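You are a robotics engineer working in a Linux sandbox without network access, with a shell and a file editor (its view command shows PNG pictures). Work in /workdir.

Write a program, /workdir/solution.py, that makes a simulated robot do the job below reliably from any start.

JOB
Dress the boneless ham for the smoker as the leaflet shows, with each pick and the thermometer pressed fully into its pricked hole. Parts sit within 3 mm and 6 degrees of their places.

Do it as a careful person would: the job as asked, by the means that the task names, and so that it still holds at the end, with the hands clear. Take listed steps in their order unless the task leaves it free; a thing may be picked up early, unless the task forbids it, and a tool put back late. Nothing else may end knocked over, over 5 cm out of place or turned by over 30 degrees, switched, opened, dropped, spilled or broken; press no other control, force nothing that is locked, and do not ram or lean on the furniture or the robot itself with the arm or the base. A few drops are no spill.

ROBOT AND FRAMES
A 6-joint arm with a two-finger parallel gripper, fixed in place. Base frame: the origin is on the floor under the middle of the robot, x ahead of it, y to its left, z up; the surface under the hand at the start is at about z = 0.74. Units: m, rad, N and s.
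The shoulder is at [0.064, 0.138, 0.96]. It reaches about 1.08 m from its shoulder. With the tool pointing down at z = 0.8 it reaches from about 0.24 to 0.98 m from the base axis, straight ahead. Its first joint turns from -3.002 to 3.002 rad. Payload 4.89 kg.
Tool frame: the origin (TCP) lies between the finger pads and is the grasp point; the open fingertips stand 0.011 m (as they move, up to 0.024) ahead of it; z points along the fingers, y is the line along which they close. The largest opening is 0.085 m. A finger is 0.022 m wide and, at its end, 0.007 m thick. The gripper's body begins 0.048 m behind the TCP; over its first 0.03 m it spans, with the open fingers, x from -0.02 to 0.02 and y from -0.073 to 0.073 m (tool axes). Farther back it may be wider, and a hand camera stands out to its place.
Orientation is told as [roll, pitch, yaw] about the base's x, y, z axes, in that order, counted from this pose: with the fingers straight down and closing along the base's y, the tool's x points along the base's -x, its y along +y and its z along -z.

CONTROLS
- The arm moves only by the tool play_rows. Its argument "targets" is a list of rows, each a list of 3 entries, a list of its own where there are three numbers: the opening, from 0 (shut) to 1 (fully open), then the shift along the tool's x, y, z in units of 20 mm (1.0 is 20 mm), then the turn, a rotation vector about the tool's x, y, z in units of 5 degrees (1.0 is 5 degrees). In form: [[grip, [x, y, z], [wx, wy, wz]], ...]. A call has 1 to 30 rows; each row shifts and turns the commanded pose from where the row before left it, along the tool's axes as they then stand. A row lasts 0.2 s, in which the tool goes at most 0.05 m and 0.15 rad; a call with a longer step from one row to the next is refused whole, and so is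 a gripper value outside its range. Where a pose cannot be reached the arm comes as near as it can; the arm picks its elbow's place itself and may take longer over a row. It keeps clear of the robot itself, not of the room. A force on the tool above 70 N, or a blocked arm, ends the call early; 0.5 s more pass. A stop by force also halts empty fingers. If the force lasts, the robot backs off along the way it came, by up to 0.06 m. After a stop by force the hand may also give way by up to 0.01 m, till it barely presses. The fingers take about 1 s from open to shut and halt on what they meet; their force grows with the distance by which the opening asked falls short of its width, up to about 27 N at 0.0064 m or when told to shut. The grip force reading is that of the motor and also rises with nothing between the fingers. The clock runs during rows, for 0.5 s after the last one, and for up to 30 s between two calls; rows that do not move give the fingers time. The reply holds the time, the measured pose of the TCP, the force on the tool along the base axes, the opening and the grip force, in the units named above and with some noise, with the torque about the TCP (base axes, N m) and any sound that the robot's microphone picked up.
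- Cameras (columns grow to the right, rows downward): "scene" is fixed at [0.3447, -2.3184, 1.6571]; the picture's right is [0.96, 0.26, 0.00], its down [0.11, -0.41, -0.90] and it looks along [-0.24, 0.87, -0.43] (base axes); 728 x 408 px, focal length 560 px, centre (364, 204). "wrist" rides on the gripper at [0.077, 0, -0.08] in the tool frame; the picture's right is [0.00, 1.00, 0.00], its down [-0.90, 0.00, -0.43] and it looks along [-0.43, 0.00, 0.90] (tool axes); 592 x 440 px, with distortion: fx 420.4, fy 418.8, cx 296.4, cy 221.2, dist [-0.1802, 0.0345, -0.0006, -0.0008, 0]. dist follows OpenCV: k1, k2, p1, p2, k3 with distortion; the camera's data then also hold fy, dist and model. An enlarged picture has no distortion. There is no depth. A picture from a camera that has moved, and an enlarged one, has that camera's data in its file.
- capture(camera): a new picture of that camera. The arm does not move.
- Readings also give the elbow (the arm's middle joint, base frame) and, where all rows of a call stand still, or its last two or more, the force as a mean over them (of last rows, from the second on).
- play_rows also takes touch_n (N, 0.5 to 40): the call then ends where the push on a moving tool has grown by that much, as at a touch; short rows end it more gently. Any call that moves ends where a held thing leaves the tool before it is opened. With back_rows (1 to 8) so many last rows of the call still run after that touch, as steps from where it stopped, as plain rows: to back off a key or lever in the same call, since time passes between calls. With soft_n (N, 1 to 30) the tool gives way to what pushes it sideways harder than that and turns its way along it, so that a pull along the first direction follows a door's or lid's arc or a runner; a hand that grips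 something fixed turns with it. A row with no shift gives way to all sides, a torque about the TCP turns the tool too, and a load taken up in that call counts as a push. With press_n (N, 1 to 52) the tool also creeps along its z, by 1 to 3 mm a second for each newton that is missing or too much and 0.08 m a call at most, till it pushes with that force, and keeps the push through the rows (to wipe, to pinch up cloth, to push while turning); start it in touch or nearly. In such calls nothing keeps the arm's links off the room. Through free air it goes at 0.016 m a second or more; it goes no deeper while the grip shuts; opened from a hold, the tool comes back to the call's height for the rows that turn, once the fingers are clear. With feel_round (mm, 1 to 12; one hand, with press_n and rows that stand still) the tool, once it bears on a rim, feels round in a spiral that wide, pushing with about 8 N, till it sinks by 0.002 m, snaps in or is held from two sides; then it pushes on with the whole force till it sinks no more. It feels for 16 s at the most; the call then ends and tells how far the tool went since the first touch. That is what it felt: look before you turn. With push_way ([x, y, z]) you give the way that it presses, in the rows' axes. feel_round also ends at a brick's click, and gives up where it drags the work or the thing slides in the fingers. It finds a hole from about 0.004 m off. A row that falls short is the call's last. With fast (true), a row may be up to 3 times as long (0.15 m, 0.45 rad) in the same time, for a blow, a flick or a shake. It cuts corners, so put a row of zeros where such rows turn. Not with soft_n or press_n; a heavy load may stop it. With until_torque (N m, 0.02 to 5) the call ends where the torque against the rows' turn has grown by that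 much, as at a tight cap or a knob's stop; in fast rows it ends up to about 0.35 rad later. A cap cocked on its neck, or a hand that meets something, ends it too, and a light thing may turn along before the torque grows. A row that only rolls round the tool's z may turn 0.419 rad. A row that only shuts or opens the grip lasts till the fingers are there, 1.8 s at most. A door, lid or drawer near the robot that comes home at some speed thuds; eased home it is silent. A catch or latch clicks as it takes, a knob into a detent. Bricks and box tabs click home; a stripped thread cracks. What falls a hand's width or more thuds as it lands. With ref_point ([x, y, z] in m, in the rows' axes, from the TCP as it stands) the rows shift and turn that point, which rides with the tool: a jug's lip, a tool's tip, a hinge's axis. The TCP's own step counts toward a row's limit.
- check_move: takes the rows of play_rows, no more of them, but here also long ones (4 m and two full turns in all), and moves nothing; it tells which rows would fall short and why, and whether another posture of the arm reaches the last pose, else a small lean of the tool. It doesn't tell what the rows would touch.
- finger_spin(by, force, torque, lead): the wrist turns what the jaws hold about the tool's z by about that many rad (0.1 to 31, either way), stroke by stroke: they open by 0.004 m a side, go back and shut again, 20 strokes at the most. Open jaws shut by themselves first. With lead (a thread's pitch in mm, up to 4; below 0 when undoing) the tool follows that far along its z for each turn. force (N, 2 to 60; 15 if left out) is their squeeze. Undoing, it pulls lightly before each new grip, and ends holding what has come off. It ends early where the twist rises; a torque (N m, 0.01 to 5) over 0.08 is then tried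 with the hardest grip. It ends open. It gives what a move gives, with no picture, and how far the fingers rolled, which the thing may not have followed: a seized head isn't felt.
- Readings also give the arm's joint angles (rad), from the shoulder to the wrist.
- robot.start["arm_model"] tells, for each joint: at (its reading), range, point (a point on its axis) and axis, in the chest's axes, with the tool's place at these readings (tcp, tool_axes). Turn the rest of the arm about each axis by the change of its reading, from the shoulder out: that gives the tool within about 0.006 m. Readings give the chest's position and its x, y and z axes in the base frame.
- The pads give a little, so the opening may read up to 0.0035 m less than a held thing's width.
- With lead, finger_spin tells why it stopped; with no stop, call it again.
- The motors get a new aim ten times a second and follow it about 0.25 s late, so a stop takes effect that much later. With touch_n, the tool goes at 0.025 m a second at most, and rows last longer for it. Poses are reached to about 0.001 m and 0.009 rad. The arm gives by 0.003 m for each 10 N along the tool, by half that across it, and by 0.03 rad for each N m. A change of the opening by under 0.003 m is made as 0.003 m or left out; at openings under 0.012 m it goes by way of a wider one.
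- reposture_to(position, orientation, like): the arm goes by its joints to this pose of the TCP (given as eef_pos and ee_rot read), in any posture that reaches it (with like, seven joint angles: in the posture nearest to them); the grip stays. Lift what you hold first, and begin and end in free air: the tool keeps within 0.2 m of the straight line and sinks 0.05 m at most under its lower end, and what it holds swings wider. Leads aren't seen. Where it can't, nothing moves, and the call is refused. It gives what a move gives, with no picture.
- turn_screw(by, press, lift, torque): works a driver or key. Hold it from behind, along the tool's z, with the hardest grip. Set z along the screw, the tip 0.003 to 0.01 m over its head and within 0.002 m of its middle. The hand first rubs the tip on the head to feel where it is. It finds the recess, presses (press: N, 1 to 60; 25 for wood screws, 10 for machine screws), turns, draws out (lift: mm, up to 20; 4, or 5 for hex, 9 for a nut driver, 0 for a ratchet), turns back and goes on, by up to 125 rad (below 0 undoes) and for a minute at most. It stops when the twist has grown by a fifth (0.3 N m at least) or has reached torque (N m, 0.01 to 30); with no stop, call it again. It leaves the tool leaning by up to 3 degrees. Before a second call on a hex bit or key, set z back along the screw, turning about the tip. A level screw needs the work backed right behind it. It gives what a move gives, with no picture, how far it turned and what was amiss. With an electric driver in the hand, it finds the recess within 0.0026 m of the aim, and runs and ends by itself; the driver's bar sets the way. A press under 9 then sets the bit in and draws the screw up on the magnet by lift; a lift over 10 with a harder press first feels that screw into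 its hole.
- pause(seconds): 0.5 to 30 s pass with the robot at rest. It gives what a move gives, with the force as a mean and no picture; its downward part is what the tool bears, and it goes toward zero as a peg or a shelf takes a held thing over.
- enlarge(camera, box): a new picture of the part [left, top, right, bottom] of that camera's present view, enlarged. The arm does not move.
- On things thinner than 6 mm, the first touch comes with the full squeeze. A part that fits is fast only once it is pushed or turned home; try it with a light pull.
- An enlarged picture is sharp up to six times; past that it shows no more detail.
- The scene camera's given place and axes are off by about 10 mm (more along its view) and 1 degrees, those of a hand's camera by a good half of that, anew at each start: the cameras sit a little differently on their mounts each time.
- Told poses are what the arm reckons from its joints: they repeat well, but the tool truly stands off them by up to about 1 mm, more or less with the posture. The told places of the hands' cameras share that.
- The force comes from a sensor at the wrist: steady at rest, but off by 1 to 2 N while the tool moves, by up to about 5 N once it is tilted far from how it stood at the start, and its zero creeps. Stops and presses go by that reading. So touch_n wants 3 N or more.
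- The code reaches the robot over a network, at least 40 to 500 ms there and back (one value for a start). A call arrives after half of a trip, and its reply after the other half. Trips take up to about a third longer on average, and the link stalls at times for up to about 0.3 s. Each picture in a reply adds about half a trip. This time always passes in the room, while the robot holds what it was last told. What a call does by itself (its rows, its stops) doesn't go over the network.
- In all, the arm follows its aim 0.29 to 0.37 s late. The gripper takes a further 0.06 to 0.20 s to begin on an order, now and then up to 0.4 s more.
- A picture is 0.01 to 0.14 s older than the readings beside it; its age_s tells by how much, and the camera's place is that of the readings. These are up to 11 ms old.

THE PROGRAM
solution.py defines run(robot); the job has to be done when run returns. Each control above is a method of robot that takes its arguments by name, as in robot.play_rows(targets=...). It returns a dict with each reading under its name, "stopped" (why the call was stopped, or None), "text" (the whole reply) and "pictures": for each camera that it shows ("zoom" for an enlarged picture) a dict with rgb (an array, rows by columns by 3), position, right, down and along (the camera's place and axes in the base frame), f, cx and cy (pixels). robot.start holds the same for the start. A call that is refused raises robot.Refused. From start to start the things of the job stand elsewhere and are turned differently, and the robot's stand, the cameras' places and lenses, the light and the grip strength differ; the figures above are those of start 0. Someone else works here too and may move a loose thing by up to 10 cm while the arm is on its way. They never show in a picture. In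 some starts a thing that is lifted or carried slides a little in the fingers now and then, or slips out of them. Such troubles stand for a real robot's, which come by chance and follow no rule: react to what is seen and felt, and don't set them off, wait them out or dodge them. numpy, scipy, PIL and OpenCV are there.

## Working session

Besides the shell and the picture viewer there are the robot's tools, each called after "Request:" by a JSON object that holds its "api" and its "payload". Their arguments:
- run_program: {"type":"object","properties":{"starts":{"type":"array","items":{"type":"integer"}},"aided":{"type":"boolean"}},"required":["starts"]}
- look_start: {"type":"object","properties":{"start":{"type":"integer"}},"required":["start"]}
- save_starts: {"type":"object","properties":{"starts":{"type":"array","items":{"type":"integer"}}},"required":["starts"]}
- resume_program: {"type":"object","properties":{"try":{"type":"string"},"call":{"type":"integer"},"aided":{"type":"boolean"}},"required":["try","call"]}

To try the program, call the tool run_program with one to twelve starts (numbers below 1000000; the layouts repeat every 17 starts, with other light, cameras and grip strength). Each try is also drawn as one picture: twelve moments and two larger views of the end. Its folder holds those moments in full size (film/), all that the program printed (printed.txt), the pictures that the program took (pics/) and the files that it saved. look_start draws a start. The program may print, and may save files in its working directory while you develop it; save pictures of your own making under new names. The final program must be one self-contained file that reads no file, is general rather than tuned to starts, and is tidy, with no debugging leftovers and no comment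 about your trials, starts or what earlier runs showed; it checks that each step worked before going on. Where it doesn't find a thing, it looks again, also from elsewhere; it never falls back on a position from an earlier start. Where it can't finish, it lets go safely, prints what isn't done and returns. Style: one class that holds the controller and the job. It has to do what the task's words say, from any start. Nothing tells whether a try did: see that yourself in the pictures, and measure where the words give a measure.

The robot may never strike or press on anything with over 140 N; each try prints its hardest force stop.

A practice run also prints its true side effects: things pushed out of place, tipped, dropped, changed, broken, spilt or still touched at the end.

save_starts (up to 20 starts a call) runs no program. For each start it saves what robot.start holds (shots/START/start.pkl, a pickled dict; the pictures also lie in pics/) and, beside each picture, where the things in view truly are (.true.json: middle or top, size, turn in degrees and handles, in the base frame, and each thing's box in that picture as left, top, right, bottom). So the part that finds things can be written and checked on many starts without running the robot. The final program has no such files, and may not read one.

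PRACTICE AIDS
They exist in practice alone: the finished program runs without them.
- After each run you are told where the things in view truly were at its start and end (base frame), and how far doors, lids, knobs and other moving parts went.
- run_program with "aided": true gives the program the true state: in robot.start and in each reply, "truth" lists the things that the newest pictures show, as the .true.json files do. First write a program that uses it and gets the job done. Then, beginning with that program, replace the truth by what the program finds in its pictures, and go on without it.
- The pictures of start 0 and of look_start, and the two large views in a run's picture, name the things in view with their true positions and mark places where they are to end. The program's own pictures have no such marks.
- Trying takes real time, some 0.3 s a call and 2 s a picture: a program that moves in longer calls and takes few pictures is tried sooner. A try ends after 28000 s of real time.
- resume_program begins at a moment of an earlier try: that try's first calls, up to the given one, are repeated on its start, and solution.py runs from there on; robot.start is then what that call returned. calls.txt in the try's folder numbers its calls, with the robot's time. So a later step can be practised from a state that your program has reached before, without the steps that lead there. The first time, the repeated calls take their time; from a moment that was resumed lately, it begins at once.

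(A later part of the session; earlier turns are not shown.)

Request:
{"api": "run_program", "payload": {"starts": [6,14,4,11,18,29,32,20,25,27,21,28], "aided": true}}

```text
start 6: the program ran to its end; ended at 1274 s after 439 calls; force stops 0; side effects: none; picture: runs/021_start6/film.png
truly, at the start (base frame, m): pineapple ring middle [0.243, 0.473, 0.758], turned -51.0 degrees; pineapple ring middle [0.273, 0.687, 0.756], turned 171.0 degrees; cherry pick middle [0.543, 0.029, 0.764], turned 95.0 degrees; cherry pick middle [0.369, 0.111, 0.752], turned 44.0 degrees; cherry pick middle [0.484, 0.055, 0.764], turned -152.0 degrees; cherry pick middle [0.662, 0.264, 0.764], turned -95.0 degrees; kumquat pick middle [0.563, 0.086, 0.764], turned -58.0 degrees; kumquat pick middle [0.394, 0.136, 0.764], turned 70.0 degrees; kumquat pick middle [0.701, 0.062, 0.75], turned -146.0 degrees; kumquat pick middle [0.71, 0.122, 0.752], turned -19.0 degrees; meat thermometer middle [0.548, 0.146, 0.805], turned 103.0 degrees; boneless ham middle [0.394, 0.359, 0.797], turned -45.0 degrees; carving board middle [0.387, 0.351, 0.773], turned -45.0 degrees; ham garnish leaflet middle [0.636, 0.522, 0.873], turned -43.0 degrees
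truly, at the end (base frame, m): pineapple ring middle [0.394, 0.418, 0.848], turned -21.0 degrees; pineapple ring middle [0.394, 0.301, 0.848], turned -58.0 degrees; pineapple ring middle [0.453, 0.359, 0.848], turned 39.0 degrees; pineapple ring middle [0.336, 0.359, 0.848], turned 137.0 degrees; cherry pick middle [0.453, 0.359, 0.842], turned -142.0 degrees; cherry pick middle [0.394, 0.417, 0.842], turned 174.0 degrees; cherry pick middle [0.394, 0.3, 0.842], turned -131.0 degrees; cherry pick middle [0.335, 0.359, 0.842], turned -137.0 degrees; kumquat pick middle [0.453, 0.3, 0.846], turned -122.0 degrees; kumquat pick middle [0.448, 0.412, 0.846], turned -105.0 degrees; kumquat pick middle [0.335, 0.417, 0.846], turned -69.0 degrees; kumquat pick middle [0.34, 0.305, 0.846], turned -173.0 degrees; meat thermometer middle [0.394, 0.359, 0.845], turned 133.0 degrees; boneless ham middle [0.394, 0.359, 0.797], turned -45.0 degrees; carving board middle [0.387, 0.351, 0.773], turned -45.0 degrees; ham garnish leaflet middle [0.638, 0.524, 0.873], turned -42.0 degrees
truly, parts that move: brown carton left bottom flap turns from 90 (shut) to 0 (open) degrees: 0 at the start, 0 to 0 on the way, 0 at the end; brown carton front bottom flap turns from 90 (shut) to 0 (open) degrees: 0 at the start, 0 to 0 on the way, 0 at the end; brown carton back bottom flap turns from 90 (shut) to 0 (open) degrees: 0 at the start, 0 to 0 on the way, 0 at the end; brown carton left wall turns from 90 (shut) to 0 (open) degrees: 2 at the start, 2 to 2 on the way, 2 at the end; brown carton back wall turns from 90 (shut) to 0 (open) degrees: 178 at the start, 178 to 178 on the way, 178 at the end

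start 14: the program ran to its end; ended at 1573 s after 614 calls; force stops 0; side effects: garnish ring2 broken; garnish ring3 broken; garnish cherry3 broken; picture: runs/021_start14/film.png
truly, at the start (base frame, m): pineapple ring middle [0.249, 0.645, 0.758], turned -45.0 degrees; pineapple ring middle [0.217, 0.75, 0.758], turned -146.0 degrees; pineapple ring middle [0.051, 0.552, 0.758], turned 147.0 degrees; pineapple ring middle [0.1, 0.677, 0.758], turned 20.0 degrees; cherry pick middle [0.386, 0.182, 0.751], turned 127.0 degrees; cherry pick middle [0.332, 0.224, 0.752], turned -25.0 degrees; cherry pick middle [0.569, 0.434, 0.765], turned 73.0 degrees; kumquat pick middle [0.541, 0.154, 0.764], turned 115.0 degrees; kumquat pick middle [0.413, 0.142, 0.75], turned 102.0 degrees; kumquat pick middle [0.608, 0.132, 0.752], turned 9.0 degrees; kumquat pick middle [0.713, 0.363, 0.752], turned 33.0 degrees; meat thermometer middle [0.644, 0.158, 0.758], turned -61.0 degrees; boneless ham middle [0.359, 0.465, 0.797], turned -45.0 degrees
truly, at the end (base frame, m): pineapple ring middle [0.418, 0.465, 0.848], turned -67.0 degrees; pineapple ring middle [0.3, 0.465, 0.848], turned -138.0 degrees; pineapple ring middle [0.36, 0.405, 0.848], turned 111.0 degrees; pineapple ring middle [0.359, 0.523, 0.848], turned -40.0 degrees; cherry pick middle [0.3, 0.465, 0.842], turned -115.0 degrees; cherry pick middle [0.359, 0.406, 0.842], turned 159.0 degrees; cherry pick middle [0.417, 0.465, 0.842], turned 151.0 degrees; cherry pick middle [0.359, 0.523, 0.842], turned -166.0 degrees; kumquat pick middle [0.417, 0.406, 0.846], turned 179.0 degrees; kumquat pick middle [0.305, 0.411, 0.846], turned 131.0 degrees; kumquat pick middle [0.3, 0.523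, 0.846], turned -104.0 degrees; kumquat pick middle [0.412, 0.518, 0.846], turned 78.0 degrees; meat thermometer middle [0.359, 0.464, 0.845], turned -17.0 degrees; boneless ham middle [0.359, 0.465, 0.797], turned -45.0 degrees; carving board middle [0.351, 0.458, 0.773], turned -45.0 degrees; ham garnish leaflet middle [0.51, 0.73, 0.873], turned -40.0 degrees
truly, parts that move: brown carton left bottom flap turns from 90 (shut) to 0 (open) degrees: 0 at the start, 0 to 0 on the way, 0 at the end; brown carton front bottom flap turns from 90 (shut) to 0 (open) degrees: 0 at the start, 0 to 0 on the way, 0 at the end; brown carton back bottom flap turns from 90 (shut) to 0 (open) degrees: 0 at the start, 0 to 0 on the way, 0 at the end; brown carton left wall turns from 90 (shut) to 0 (open) degrees: 2 at the start, 2 to 2 on the way, 2 at the end; brown carton back wall turns from 90 (shut) to 0 (open) degrees: 178 at the start, 178 to 178 on the way, 178 at the end

start 4: the program ran to its end; ended at 1098 s after 440 calls; force stops 0; side effects: none; picture: runs/021_start4/film.png
truly, at the start (base frame, m): pineapple ring middle [0.32, 0.641, 0.758], turned -106.0 degrees; pineapple ring middle [0.213, 0.706, 0.758], turned -157.0 degrees; pineapple ring middle [0.179, 0.521, 0.758], turned 160.0 degrees; pineapple ring middle [0.113, 0.659, 0.758], turned -60.0 degrees; cherry pick middle [0.501, 0.109, 0.764], turned -160.0 degrees; cherry pick middle [0.432, 0.193, 0.764], turned 5.0 degrees; cherry pick middle [0.546, 0.305, 0.792], turned -45.0 degrees; cherry pick middle [0.66, 0.268, 0.764], turned -25.0 degrees; kumquat pick middle [0.598, 0.229, 0.762], turned -42.0 degrees; kumquat pick middle [0.592, 0.127, 0.764], turned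 -27.0 degrees; kumquat pick middle [0.409, 0.157, 0.752], turned -123.0 degrees; kumquat pick middle [0.702, 0.372, 0.752], turned 33.0 degrees; meat thermometer middle [0.659, 0.132, 0.758], turned -168.0 degrees; boneless ham middle [0.394, 0.429, 0.797], turned -45.0 degrees; carving board middle [0.387, 0.422, 0.773], turned -45.0 degrees; ham garnish leaflet middle [0.591, 0.636, 0.873], turned -41.0 degrees
truly, at the end (base frame, m): pineapple ring middle [0.453, 0.43, 0.848], turned -129.0 degrees; pineapple ring middle [0.394, 0.489, 0.848], turned 150.0 degrees; pineapple ring middle [0.335, 0.43, 0.848], turned 114.0 degrees; pineapple ring middle [0.394, 0.371, 0.848], turned -98.0 degrees; cherry pick middle [0.453, 0.429, 0.842], turned 135.0 degrees; cherry pick middle [0.394, 0.371, 0.842], turned 56.0 degrees; cherry pick middle [0.394, 0.488, 0.842], turned -22.0 degrees; cherry pick middle [0.335, 0.429, 0.842], turned 158.0 degrees; kumquat pick middle [0.34, 0.375, 0.846], turned 156.0 degrees; kumquat pick middle [0.453, 0.371, 0.846], turned 170.0 degrees; kumquat pick middle [0.335, 0.488, 0.846], turned -133.0 degrees; kumquat pick middle [0.448, 0.483, 0.846], turned 11.0 degrees; meat thermometer middle [0.394, 0.429, 0.845], turned -123.0 degrees; boneless ham middle [0.394, 0.429, 0.797], turned -45.0 degrees; carving board middle [0.387, 0.422, 0.773], turned -45.0 degrees; ham garnish leaflet middle [0.591, 0.636, 0.873], turned -41.0 degrees

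start 11: the program ran to its end; ended at 1174 s after 499 calls; force stops 0; side effects: none; picture: runs/021_start11/film.png
truly, at the start (base frame, m): pineapple ring middle [0.269, 0.59, 0.758], turned -2.0 degrees; pineapple ring middle [0.258, 0.431, 0.758], turned -104.0 degrees; pineapple ring middle [0.12, 0.517, 0.758], turned -79.0 degrees; cherry pick middle [0.492, 0.132, 0.764], turned -175.0 degrees; cherry pick middle [0.685, -0.003, 0.752], turned 78.0 degrees; cherry pick middle [0.417, 0.12, 0.752], turned 126.0 degrees; cherry pick middle [0.717, 0.299, 0.764], turned 42.0 degrees; kumquat pick middle [0.501, 0.085, 0.752], turned -26.0 degrees; kumquat pick middle [0.741, 0.093, 0.762], turned -80.0 degrees; kumquat pick middle [0.723, 0.034, 0.752], turned -150.0 degrees; kumquat pick middle [0.719, 0.363, 0.752], turned 35.0 degrees; meat thermometer middle [0.579, 0.009, 0.757], turned -83.0 degrees
truly, at the end (base frame, m): pineapple ring middle [0.465, 0.3, 0.848], turned 140.0 degrees; pineapple ring middle [0.406, 0.358, 0.848], turned -55.0 degrees; pineapple ring middle [0.465, 0.418, 0.848], turned -141.0 degrees; pineapple ring middle [0.524, 0.359, 0.848], turned -123.0 degrees; cherry pick middle [0.406, 0.359, 0.842], turned 91.0 degrees; cherry pick middle [0.465, 0.3, 0.842], turned 33.0 degrees; cherry pick middle [0.523, 0.359, 0.842], turned 144.0 degrees; cherry pick middle [0.465, 0.417, 0.842], turned 151.0 degrees; kumquat pick middle [0.406, 0.417, 0.846], turned 139.0 degrees; kumquat pick middle [0.411, 0.305, 0.846], turned -171.0 degrees; kumquat pick middle [0.518, 0.412, 0.846], turned -67.0 degrees; kumquat pick middle [0.523, 0.3, 0.846], turned 22.0 degrees; meat thermometer middle [0.465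, 0.359, 0.845], turned -35.0 degrees; boneless ham middle [0.465, 0.359, 0.797], turned -45.0 degrees; carving board middle [0.458, 0.351, 0.773], turned -45.0 degrees; ham garnish leaflet middle [0.65, 0.59, 0.873], turned -39.0 degrees

start 18: the program ran to its end; ended at 1107 s after 413 calls; force stops 0; side effects: none; picture: runs/021_start18/film.png
truly, at the start (base frame, m): pineapple ring middle [0.414, 0.619, 0.756], turned 66.0 degrees; pineapple ring middle [0.329, 0.531, 0.758], turned 140.0 degrees; pineapple ring middle [0.226, 0.583, 0.758], turned -82.0 degrees; pineapple ring middle [0.184, 0.468, 0.758], turned 103.0 degrees; cherry pick middle [0.5, 0.046, 0.752], turned -144.0 degrees; cherry pick middle [0.506, 0.117, 0.764], turned 35.0 degrees; cherry pick middle [0.652, 0.199, 0.792], turned -45.0 degrees; cherry pick middle [0.733, 0.275, 0.764], turned -120.0 degrees; kumquat pick middle [0.656, 0.058, 0.762], turned 111.0 degrees; kumquat pick middle [0.593, 0.004, 0.762], turned -177.0 degrees; kumquat pick middle [0.714, 0.028, 0.764], turned -179.0 degrees; kumquat pick middle [0.769, 0.122, 0.764], turned -61.0 degrees; meat thermometer middle [0.834, 0.006, 0.751], turned -82.0 degrees
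truly, at the end (base frame, m): pineapple ring middle [0.442, 0.323, 0.848], turned 20.0 degrees; pineapple ring middle [0.559, 0.322, 0.848], turned 109.0 degrees; pineapple ring middle [0.501, 0.264, 0.848], turned -127.0 degrees; pineapple ring middle [0.499, 0.381, 0.848], turned 57.0 degrees; cherry pick middle [0.5, 0.264, 0.842], turned 53.0 degrees; cherry pick middle [0.5, 0.382, 0.842], turned 150.0 degrees; cherry pick middle [0.559, 0.323, 0.842], turned -19.0 degrees; cherry pick middle [0.441, 0.323, 0.842], turned 118.0 degrees; kumquat pick middle [0.446, 0.269, 0.846], turned 158.0 degrees; kumquat pick middle [0.554, 0.377, 0.846], turned -161.0 degrees; kumquat pick middle [0.441, 0.382, 0.846], turned 123.0 degrees; kumquat pick middle [0.559, 0.264, 0.846], turned 164.0 degrees; meat thermometer middle [0.5, 0.323, 0.845], turned -79.0 degrees; boneless ham middle [0.5, 0.323, 0.797], turned -45.0 degrees; carving board middle [0.493, 0.316, 0.773], turned -45.0 degrees; ham garnish leaflet middle [0.724, 0.52, 0.873], turned -53.0 degrees
truly, parts that move: brown carton left bottom flap turns from 90 (shut) to 0 (open) degrees: 0 at the start, 0 to 0 on the way, 0 at the end; brown carton front bottom flap turns from 90 (shut) to 0 (open) degrees: 0 at the start, 0 to 0 on the way, 0 at the end; brown carton back bottom flap turns from 90 (shut) to 0 (open) degrees: 0 at the start, 0 to 0 on the way, 0 at the end

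start 29: the program did not end by itself; ended at 51 s after 26 calls; force stops 0; side effects: none; picture: runs/021_start29/film.png
truly, at the start (base frame, m): pineapple ring middle [0.286, 0.635, 0.758], turned -28.0 degrees; pineapple ring middle [0.164, 0.718, 0.758], turned -174.0 degrees; pineapple ring middle [0.154, 0.464, 0.758], turned 91.0 degrees; pineapple ring middle [0.085, 0.639, 0.758], turned 140.0 degrees; cherry pick middle [0.643, 0.089, 0.752], turned -57.0 degrees; cherry pick middle [0.503, 0.263, 0.792], turned -45.0 degrees; cherry pick middle [0.695, 0.123, 0.752], turned 133.0 degrees; cherry pick middle [0.697, 0.318, 0.764], turned -33.0 degrees; kumquat pick middle [0.46, 0.117, 0.752], turned 70.0 degrees; kumquat pick middle [0.472, 0.138, 0.764], turned 78.0 degrees; kumquat pick middle [0.404, 0.157, 0.752], turned -161.0 degrees; kumquat pick middle [0.618, 0.392, 0.764], turned 20.0 degrees; meat thermometer middle [0.556, 0.109, 0.757], turned -158.0 degrees; boneless ham middle [0.394, 0.429, 0.797], turned -45.0 degrees; carving board middle [0.387, 0.422, 0.773], turned -45.0 degrees; ham garnish leaflet middle [0.56, 0.675, 0.873], turned -38.0 degrees
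truly, at the end (base frame, m): pineapple ring middle [0.286, 0.635, 0.758], turned -28.0 degrees; pineapple ring middle [0.164, 0.718, 0.758], turned -174.0 degrees; pineapple ring middle [0.154, 0.464, 0.758], turned 91.0 degrees; pineapple ring middle [0.085, 0.639, 0.758], turned 140.0 degrees; cherry pick middle [0.643, 0.089, 0.752], turned -57.0 degrees; cherry pick middle [0.503, 0.263, 0.792], turned -45.0 degrees; cherry pick middle [0.695, 0.123, 0.752], turned 133.0 degrees; cherry pick middle [0.697, 0.318, 0.764], turned -33.0 degrees; kumquat pick middle [0.46, 0.117, 0.752], turned 70.0 degrees; kumquat pick middle [0.472, 0.138, 0.764], turned 78.0 degrees; kumquat pick middle [0.404, 0.157, 0.752], turned -161.0 degrees; meat thermometer middle [0.556, 0.109, 0.757], turned -158.0 degrees; boneless ham middle [0.394, 0.429, 0.797], turned -45.0 degrees; carving board middle [0.387, 0.422, 0.773], turned -45.0 degrees

start 32: the program ran to its end; ended at 1211 s after 439 calls; force stops 0; side effects: none; picture: runs/021_start32/film.png
truly, at the start (base frame, m): pineapple ring middle [0.193, 0.675, 0.758], turned -74.0 degrees; pineapple ring middle [0.238, 0.493, 0.758], turned -45.0 degrees; cherry pick middle [0.445, 0.174, 0.764], turned 55.0 degrees; cherry pick middle [0.539, 0.228, 0.792], turned -45.0 degrees; cherry pick middle [0.46, 0.068, 0.752], turned -49.0 degrees; cherry pick middle [0.61, 0.407, 0.764], turned -92.0 degrees; kumquat pick middle [0.616, 0.11, 0.762], turned 96.0 degrees; kumquat pick middle [0.424, 0.136, 0.752], turned -68.0 degrees; kumquat pick middle [0.498, 0.073, 0.752], turned -172.0 degrees; kumquat pick middle [0.75, 0.218, 0.764], turned -136.0 degrees; meat thermometer middle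 [0.723, 0.03, 0.751], turned -80.0 degrees
truly, at the end (base frame, m): pineapple ring middle [0.43, 0.453, 0.848], turned 108.0 degrees; pineapple ring middle [0.371, 0.394, 0.848], turned -127.0 degrees; pineapple ring middle [0.429, 0.335, 0.848], turned -76.0 degrees; pineapple ring middle [0.489, 0.394, 0.848], turned 93.0 degrees; cherry pick middle [0.371, 0.394, 0.842], turned 150.0 degrees; cherry pick middle [0.429, 0.453, 0.842], turned -17.0 degrees; cherry pick middle [0.488, 0.394, 0.842], turned 121.0 degrees; cherry pick middle [0.429, 0.335, 0.842], turned 143.0 degrees; kumquat pick middle [0.488, 0.335, 0.846], turned 168.0 degrees; kumquat pick middle [0.371, 0.453, 0.846], turned 165.0 degrees; kumquat pick middle [0.376, 0.34, 0.846], turned -91.0 degrees; kumquat pick middle [0.483, 0.448, 0.846], turned -171.0 degrees; meat thermometer middle [0.429, 0.394, 0.845], turned -56.0 degrees; boneless ham middle [0.429, 0.394, 0.797], turned -45.0 degrees; carving board middle [0.422, 0.387, 0.773], turned -45.0 degrees; ham garnish leaflet middle [0.64, 0.594, 0.873], turned -45.0 degrees
truly, parts that move: brown carton left bottom flap turns from 90 (shut) to 0 (open) degrees: 0 at the start, 0 to 0 on the way, 0 at the end; brown carton front bottom flap turns from 90 (shut) to 0 (open) degrees: 0 at the start, 0 to 0 on the way, 0 at the end; brown carton back bottom flap turns from 90 (shut) to 0 (open) degrees: 0 at the start, 0 to 0 on the way, 0 at the end

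start 20: the program ran to its end; ended at 2771 s after 1189 calls; force stops 0; side effects: garnish cherry1 broken; picture: runs/021_start20/film.png
truly, at the start (base frame, m): pineapple ring middle [0.368, 0.798, 0.758], turned -139.0 degrees; pineapple ring middle [0.313, 0.699, 0.758], turned -95.0 degrees; pineapple ring middle [0.396, 0.405, 0.756], turned -23.0 degrees; cherry pick middle [0.677, 0.318, 0.764], turned 132.0 degrees; cherry pick middle [0.523, 0.235, 0.752], turned -5.0 degrees; cherry pick middle [0.717, 0.173, 0.764], turned -33.0 degrees; cherry pick middle [0.804, 0.343, 0.764], turned -58.0 degrees; kumquat pick middle [0.481, 0.243, 0.752], turned -80.0 degrees; kumquat pick middle [0.705, 0.229, 0.764], turned 109.0 degrees; kumquat pick middle [0.838, 0.232, 0.751], turned -130.0 degrees; kumquat pick middle [0.792, 0.437, 0.764], turned -16.0 degrees; meat thermometer middle [0.661, 0.207, 0.763], turned 28.0 degrees
truly, at the end (base frame, m): pineapple ring middle [0.477, 0.501, 0.848], turned 21.0 degrees; pineapple ring middle [0.536, 0.443, 0.848], turned -166.0 degrees; pineapple ring middle [0.536, 0.558, 0.848], turned -142.0 degrees; pineapple ring middle [0.596, 0.5, 0.848], turned -23.0 degrees; cherry pick middle [0.537, 0.443, 0.842], turned 167.0 degrees; cherry pick middle [0.596, 0.501, 0.842], turned -177.0 degrees; cherry pick middle [0.479, 0.502, 0.842], turned 165.0 degrees; cherry pick middle [0.538, 0.56, 0.842], turned -143.0 degrees; kumquat pick middle [0.294, 0.663, 0.764], turned -116.0 degrees; kumquat pick middle [0.483, 0.448, 0.846], turned 125.0 degrees; kumquat pick middle [0.596, 0.442, 0.846], turned 177.0 degrees; meat thermometer middle [0.662, 0.207, 0.763], turned 28.0 degrees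; boneless ham middle [0.537, 0.501, 0.797], turned -45.0 degrees; carving board middle [0.529, 0.493, 0.773], turned -45.0 degrees; ham garnish leaflet middle [0.692, 0.757, 0.873], turned -45.0 degrees

start 25: the program ran to its end; ended at 1334 s after 443 calls; force stops 0; side effects: none; picture: runs/021_start25/film.png
truly, at the start (base frame, m): pineapple ring middle [0.284, 0.61, 0.758], turned -45.0 degrees; pineapple ring middle [0.218, 0.707, 0.758], turned -33.0 degrees; pineapple ring middle [0.159, 0.482, 0.758], turned -64.0 degrees; pineapple ring middle [0.077, 0.627, 0.758], turned -81.0 degrees; cherry pick middle [0.39, 0.166, 0.752], turned 68.0 degrees; cherry pick middle [0.39, 0.244, 0.764], turned 135.0 degrees; cherry pick middle [0.454, 0.258, 0.764], turned 139.0 degrees; cherry pick middle [0.709, 0.24, 0.764], turned 162.0 degrees; kumquat pick middle [0.549, 0.132, 0.764], turned 41.0 degrees; kumquat pick middle [0.532, 0.24, 0.764], turned 119.0 degrees; kumquat pick middle [0.476, 0.065, 0.752], turned -111.0 degrees; kumquat pick middle [0.636, 0.351, 0.762], turned -144.0 degrees; meat thermometer middle [0.66, 0.122, 0.757], turned 9.0 degrees; boneless ham middle [0.394, 0.429, 0.797], turned -45.0 degrees; carving board middle [0.387, 0.422, 0.773], turned -45.0 degrees; ham garnish leaflet middle [0.57, 0.648, 0.873], turned -43.0 degrees
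truly, at the end (base frame, m): pineapple ring middle [0.453, 0.43, 0.848], turned -68.0 degrees; pineapple ring middle [0.395, 0.489, 0.848], turned -33.0 degrees; pineapple ring middle [0.335, 0.43, 0.848], turned -101.0 degrees; pineapple ring middle [0.394, 0.371, 0.848], turned -126.0 degrees; cherry pick middle [0.394, 0.371, 0.842], turned 163.0 degrees; cherry pick middle [0.394, 0.488, 0.842], turned 161.0 degrees; cherry pick middle [0.335, 0.429, 0.842], turned 158.0 degrees; cherry pick middle [0.453, 0.429, 0.842], turned -134.0 degrees; kumquat pick middle [0.453, 0.371, 0.846], turned -179.0 degrees; kumquat pick middle [0.34, 0.375, 0.846], turned -140.0 degrees; kumquat pick middle [0.448, 0.483, 0.846], turned 7.0 degrees; kumquat pick middle [0.335, 0.488, 0.846], turned -165.0 degrees; meat thermometer middle [0.394, 0.429, 0.845], turned 146.0 degrees; boneless ham middle [0.394, 0.429, 0.797], turned -45.0 degrees; carving board middle [0.387, 0.422, 0.773], turned -45.0 degrees; ham garnish leaflet middle [0.57, 0.648, 0.873], turned -43.0 degrees
truly, parts that move: brown carton left bottom flap turns from 90 (shut) to 0 (open) degrees: 0 at the start, 0 to 0 on the way, 0 at the end; brown carton front bottom flap turns from 90 (shut) to 0 (open) degrees: 0 at the start, 0 to 0 on the way, 0 at the end; brown carton back bottom flap turns from 90 (shut) to 0 (open) degrees: 0 at the start, 0 to 0 on the way, 0 at the end

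start 27: the program ran to its end; ended at 1175 s after 438 calls; force stops 0; side effects: none; picture: runs/021_start27/film.png
truly, at the start (base frame, m): pineapple ring middle [0.327, 0.846, 0.758], turned 79.0 degrees; pineapple ring middle [0.218, 0.744, 0.758], turned 88.0 degrees; pineapple ring middle [0.313, 0.484, 0.756], turned -150.0 degrees; cherry pick middle [0.63, 0.24, 0.764], turned -99.0 degrees; cherry pick middle [0.666, 0.202, 0.764], turned -154.0 degrees; cherry pick middle [0.57, 0.208, 0.752], turned 31.0 degrees; cherry pick middle [0.67, 0.471, 0.764], turned -55.0 degrees; kumquat pick middle [0.665, 0.262, 0.764], turned 103.0 degrees; kumquat pick middle [0.444, 0.334, 0.752], turned -178.0 degrees; kumquat pick middle [0.776, 0.197, 0.752], turned -2.0 degrees; kumquat pick middle [0.791, 0.352, 0.764], turned 167.0 degrees; meat thermometer middle [0.535, 0.271, 0.758], turned 34.0 degrees; boneless ham middle [0.5, 0.535, 0.797], turned -45.0 degrees; carving board middle [0.493, 0.528, 0.773], turned -45.0 degrees
truly, at the end (base frame, m): pineapple ring middle [0.442, 0.535, 0.848], turned -23.0 degrees; pineapple ring middle [0.501, 0.594, 0.848], turned 26.0 degrees; pineapple ring middle [0.5, 0.477, 0.848], turned 28.0 degrees; pineapple ring middle [0.559, 0.536, 0.848], turned -162.0 degrees; cherry pick middle [0.5, 0.477, 0.842], turned 14.0 degrees; cherry pick middle [0.5, 0.594, 0.842], turned 112.0 degrees; cherry pick middle [0.559, 0.535, 0.842], turned 54.0 degrees; cherry pick middle [0.441, 0.535, 0.842], turned 172.0 degrees; kumquat pick middle [0.554, 0.589, 0.846], turned -161.0 degrees; kumquat pick middle [0.446, 0.482, 0.846], turned 6.0 degrees; kumquat pick middle [0.559, 0.477, 0.846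], turned -89.0 degrees; kumquat pick middle [0.441, 0.594, 0.846], turned -165.0 degrees; meat thermometer middle [0.5, 0.536, 0.845], turned 109.0 degrees; boneless ham middle [0.5, 0.535, 0.797], turned -45.0 degrees; carving board middle [0.493, 0.528, 0.773], turned -45.0 degrees; ham garnish leaflet middle [0.709, 0.736, 0.873], turned -47.0 degrees
truly, parts that move: brown carton front bottom flap turns from 90 (shut) to 0 (open) degrees: 0 at the start, 0 to 0 on the way, 0 at the end

start 21: the program ran to its end; ended at 1170 s after 417 calls; force stops 0; side effects: none; picture: runs/021_start21/film.png
truly, at the start (base frame, m): pineapple ring middle [0.213, 0.706, 0.758], turned -157.0 degrees; pineapple ring middle [0.179, 0.521, 0.758], turned 160.0 degrees; pineapple ring middle [0.113, 0.659, 0.758], turned -60.0 degrees; cherry pick middle [0.501, 0.109, 0.764], turned -160.0 degrees; cherry pick middle [0.432, 0.193, 0.764], turned 5.0 degrees; cherry pick middle [0.546, 0.305, 0.792], turned -45.0 degrees; cherry pick middle [0.66, 0.268, 0.764], turned -25.0 degrees; kumquat pick middle [0.598, 0.229, 0.762], turned -42.0 degrees; kumquat pick middle [0.592, 0.127, 0.764], turned -27.0 degrees; kumquat pick middle [0.409, 0.157, 0.752], turned -123.0 degrees; kumquat pick middle [0.702, 0.372, 0.752], turned 33.0 degrees; meat thermometer middle [0.659, 0.132, 0.758], turned -168.0 degrees
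truly, at the end (base frame, m): pineapple ring middle [0.335, 0.429, 0.848], turned -152.0 degrees; pineapple ring middle [0.452, 0.43, 0.848], turned 172.0 degrees; pineapple ring middle [0.394, 0.371, 0.848], turned 129.0 degrees; pineapple ring middle [0.395, 0.489, 0.848], turned -128.0 degrees; cherry pick middle [0.394, 0.488, 0.842], turned 159.0 degrees; cherry pick middle [0.394, 0.371, 0.842], turned 87.0 degrees; cherry pick middle [0.453, 0.429, 0.842], turned -33.0 degrees; cherry pick middle [0.335, 0.429, 0.842], turned -172.0 degrees; kumquat pick middle [0.34, 0.376, 0.846], turned 169.0 degrees; kumquat pick middle [0.453, 0.371, 0.846], turned -177.0 degrees; kumquat pick middle [0.335, 0.488, 0.846], turned -127.0 degrees; kumquat pick middle [0.448, 0.483, 0.846], turned 14.0 degrees; meat thermometer middle [0.394, 0.429, 0.845], turned -124.0 degrees; boneless ham middle [0.394, 0.429, 0.797], turned -45.0 degrees; carving board middle [0.387, 0.422, 0.773], turned -45.0 degrees; ham garnish leaflet middle [0.591, 0.636, 0.873], turned -41.0 degrees
truly, parts that move: brown carton left bottom flap turns from 90 (shut) to 0 (open) degrees: 0 at the start, 0 to 0 on the way, 0 at the end; brown carton front bottom flap turns from 90 (shut) to 0 (open) degrees: 0 at the start, 0 to 0 on the way, 0 at the end; brown carton back bottom flap turns from 90 (shut) to 0 (open) degrees: 0 at the start, 0 to 0 on the way, 0 at the end; brown carton back wall turns from 90 (shut) to 0 (open) degrees: 178 at the start, 178 to 178 on the way, 178 at the end

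start 28: the program ran to its end; ended at 1269 s after 452 calls; force stops 0; side effects: none; picture: runs/021_start28/film.png
truly, at the start (base frame, m): pineapple ring middle [0.269, 0.59, 0.758], turned -2.0 degrees; pineapple ring middle [0.258, 0.431, 0.758], turned -104.0 degrees; pineapple ring middle [0.12, 0.517, 0.758], turned -79.0 degrees; cherry pick middle [0.492, 0.132, 0.764], turned -175.0 degrees; cherry pick middle [0.685, -0.003, 0.752], turned 78.0 degrees; cherry pick middle [0.417, 0.12, 0.752], turned 126.0 degrees; cherry pick middle [0.717, 0.299, 0.764], turned 42.0 degrees; kumquat pick middle [0.501, 0.085, 0.752], turned -26.0 degrees; kumquat pick middle [0.741, 0.093, 0.762], turned -80.0 degrees; kumquat pick middle [0.723, 0.034, 0.752], turned -150.0 degrees; kumquat pick middle [0.719, 0.363, 0.752], turned 35.0 degrees; meat thermometer middle [0.579, 0.009, 0.757], turned -83.0 degrees; boneless ham middle [0.465, 0.358, 0.797], turned -45.0 degrees; carving board middle [0.458, 0.351, 0.773], turned -45.0 degrees
truly, at the end (base frame, m): pineapple ring middle [0.464, 0.3, 0.848], turned 108.0 degrees; pineapple ring middle [0.465, 0.417, 0.848], turned -48.0 degrees; pineapple ring middle [0.407, 0.358, 0.848], turned -134.0 degrees; pineapple ring middle [0.524, 0.359, 0.848], turned -118.0 degrees; cherry pick middle [0.406, 0.359, 0.842], turned 131.0 degrees; cherry pick middle [0.465, 0.3, 0.842], turned -143.0 degrees; cherry pick middle [0.523, 0.359, 0.842], turned 171.0 degrees; cherry pick middle [0.465, 0.417, 0.842], turned 142.0 degrees; kumquat pick middle [0.406, 0.417, 0.846], turned 138.0 degrees; kumquat pick middle [0.411, 0.305, 0.846], turned 154.0 degrees; kumquat pick middle [0.518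, 0.412, 0.846], turned -67.0 degrees; kumquat pick middle [0.523, 0.3, 0.846], turned 37.0 degrees; meat thermometer middle [0.465, 0.359, 0.845], turned -39.0 degrees; boneless ham middle [0.465, 0.359, 0.797], turned -45.0 degrees; carving board middle [0.458, 0.351, 0.773], turned -45.0 degrees; ham garnish leaflet middle [0.65, 0.59, 0.873], turned -39.0 degrees
```

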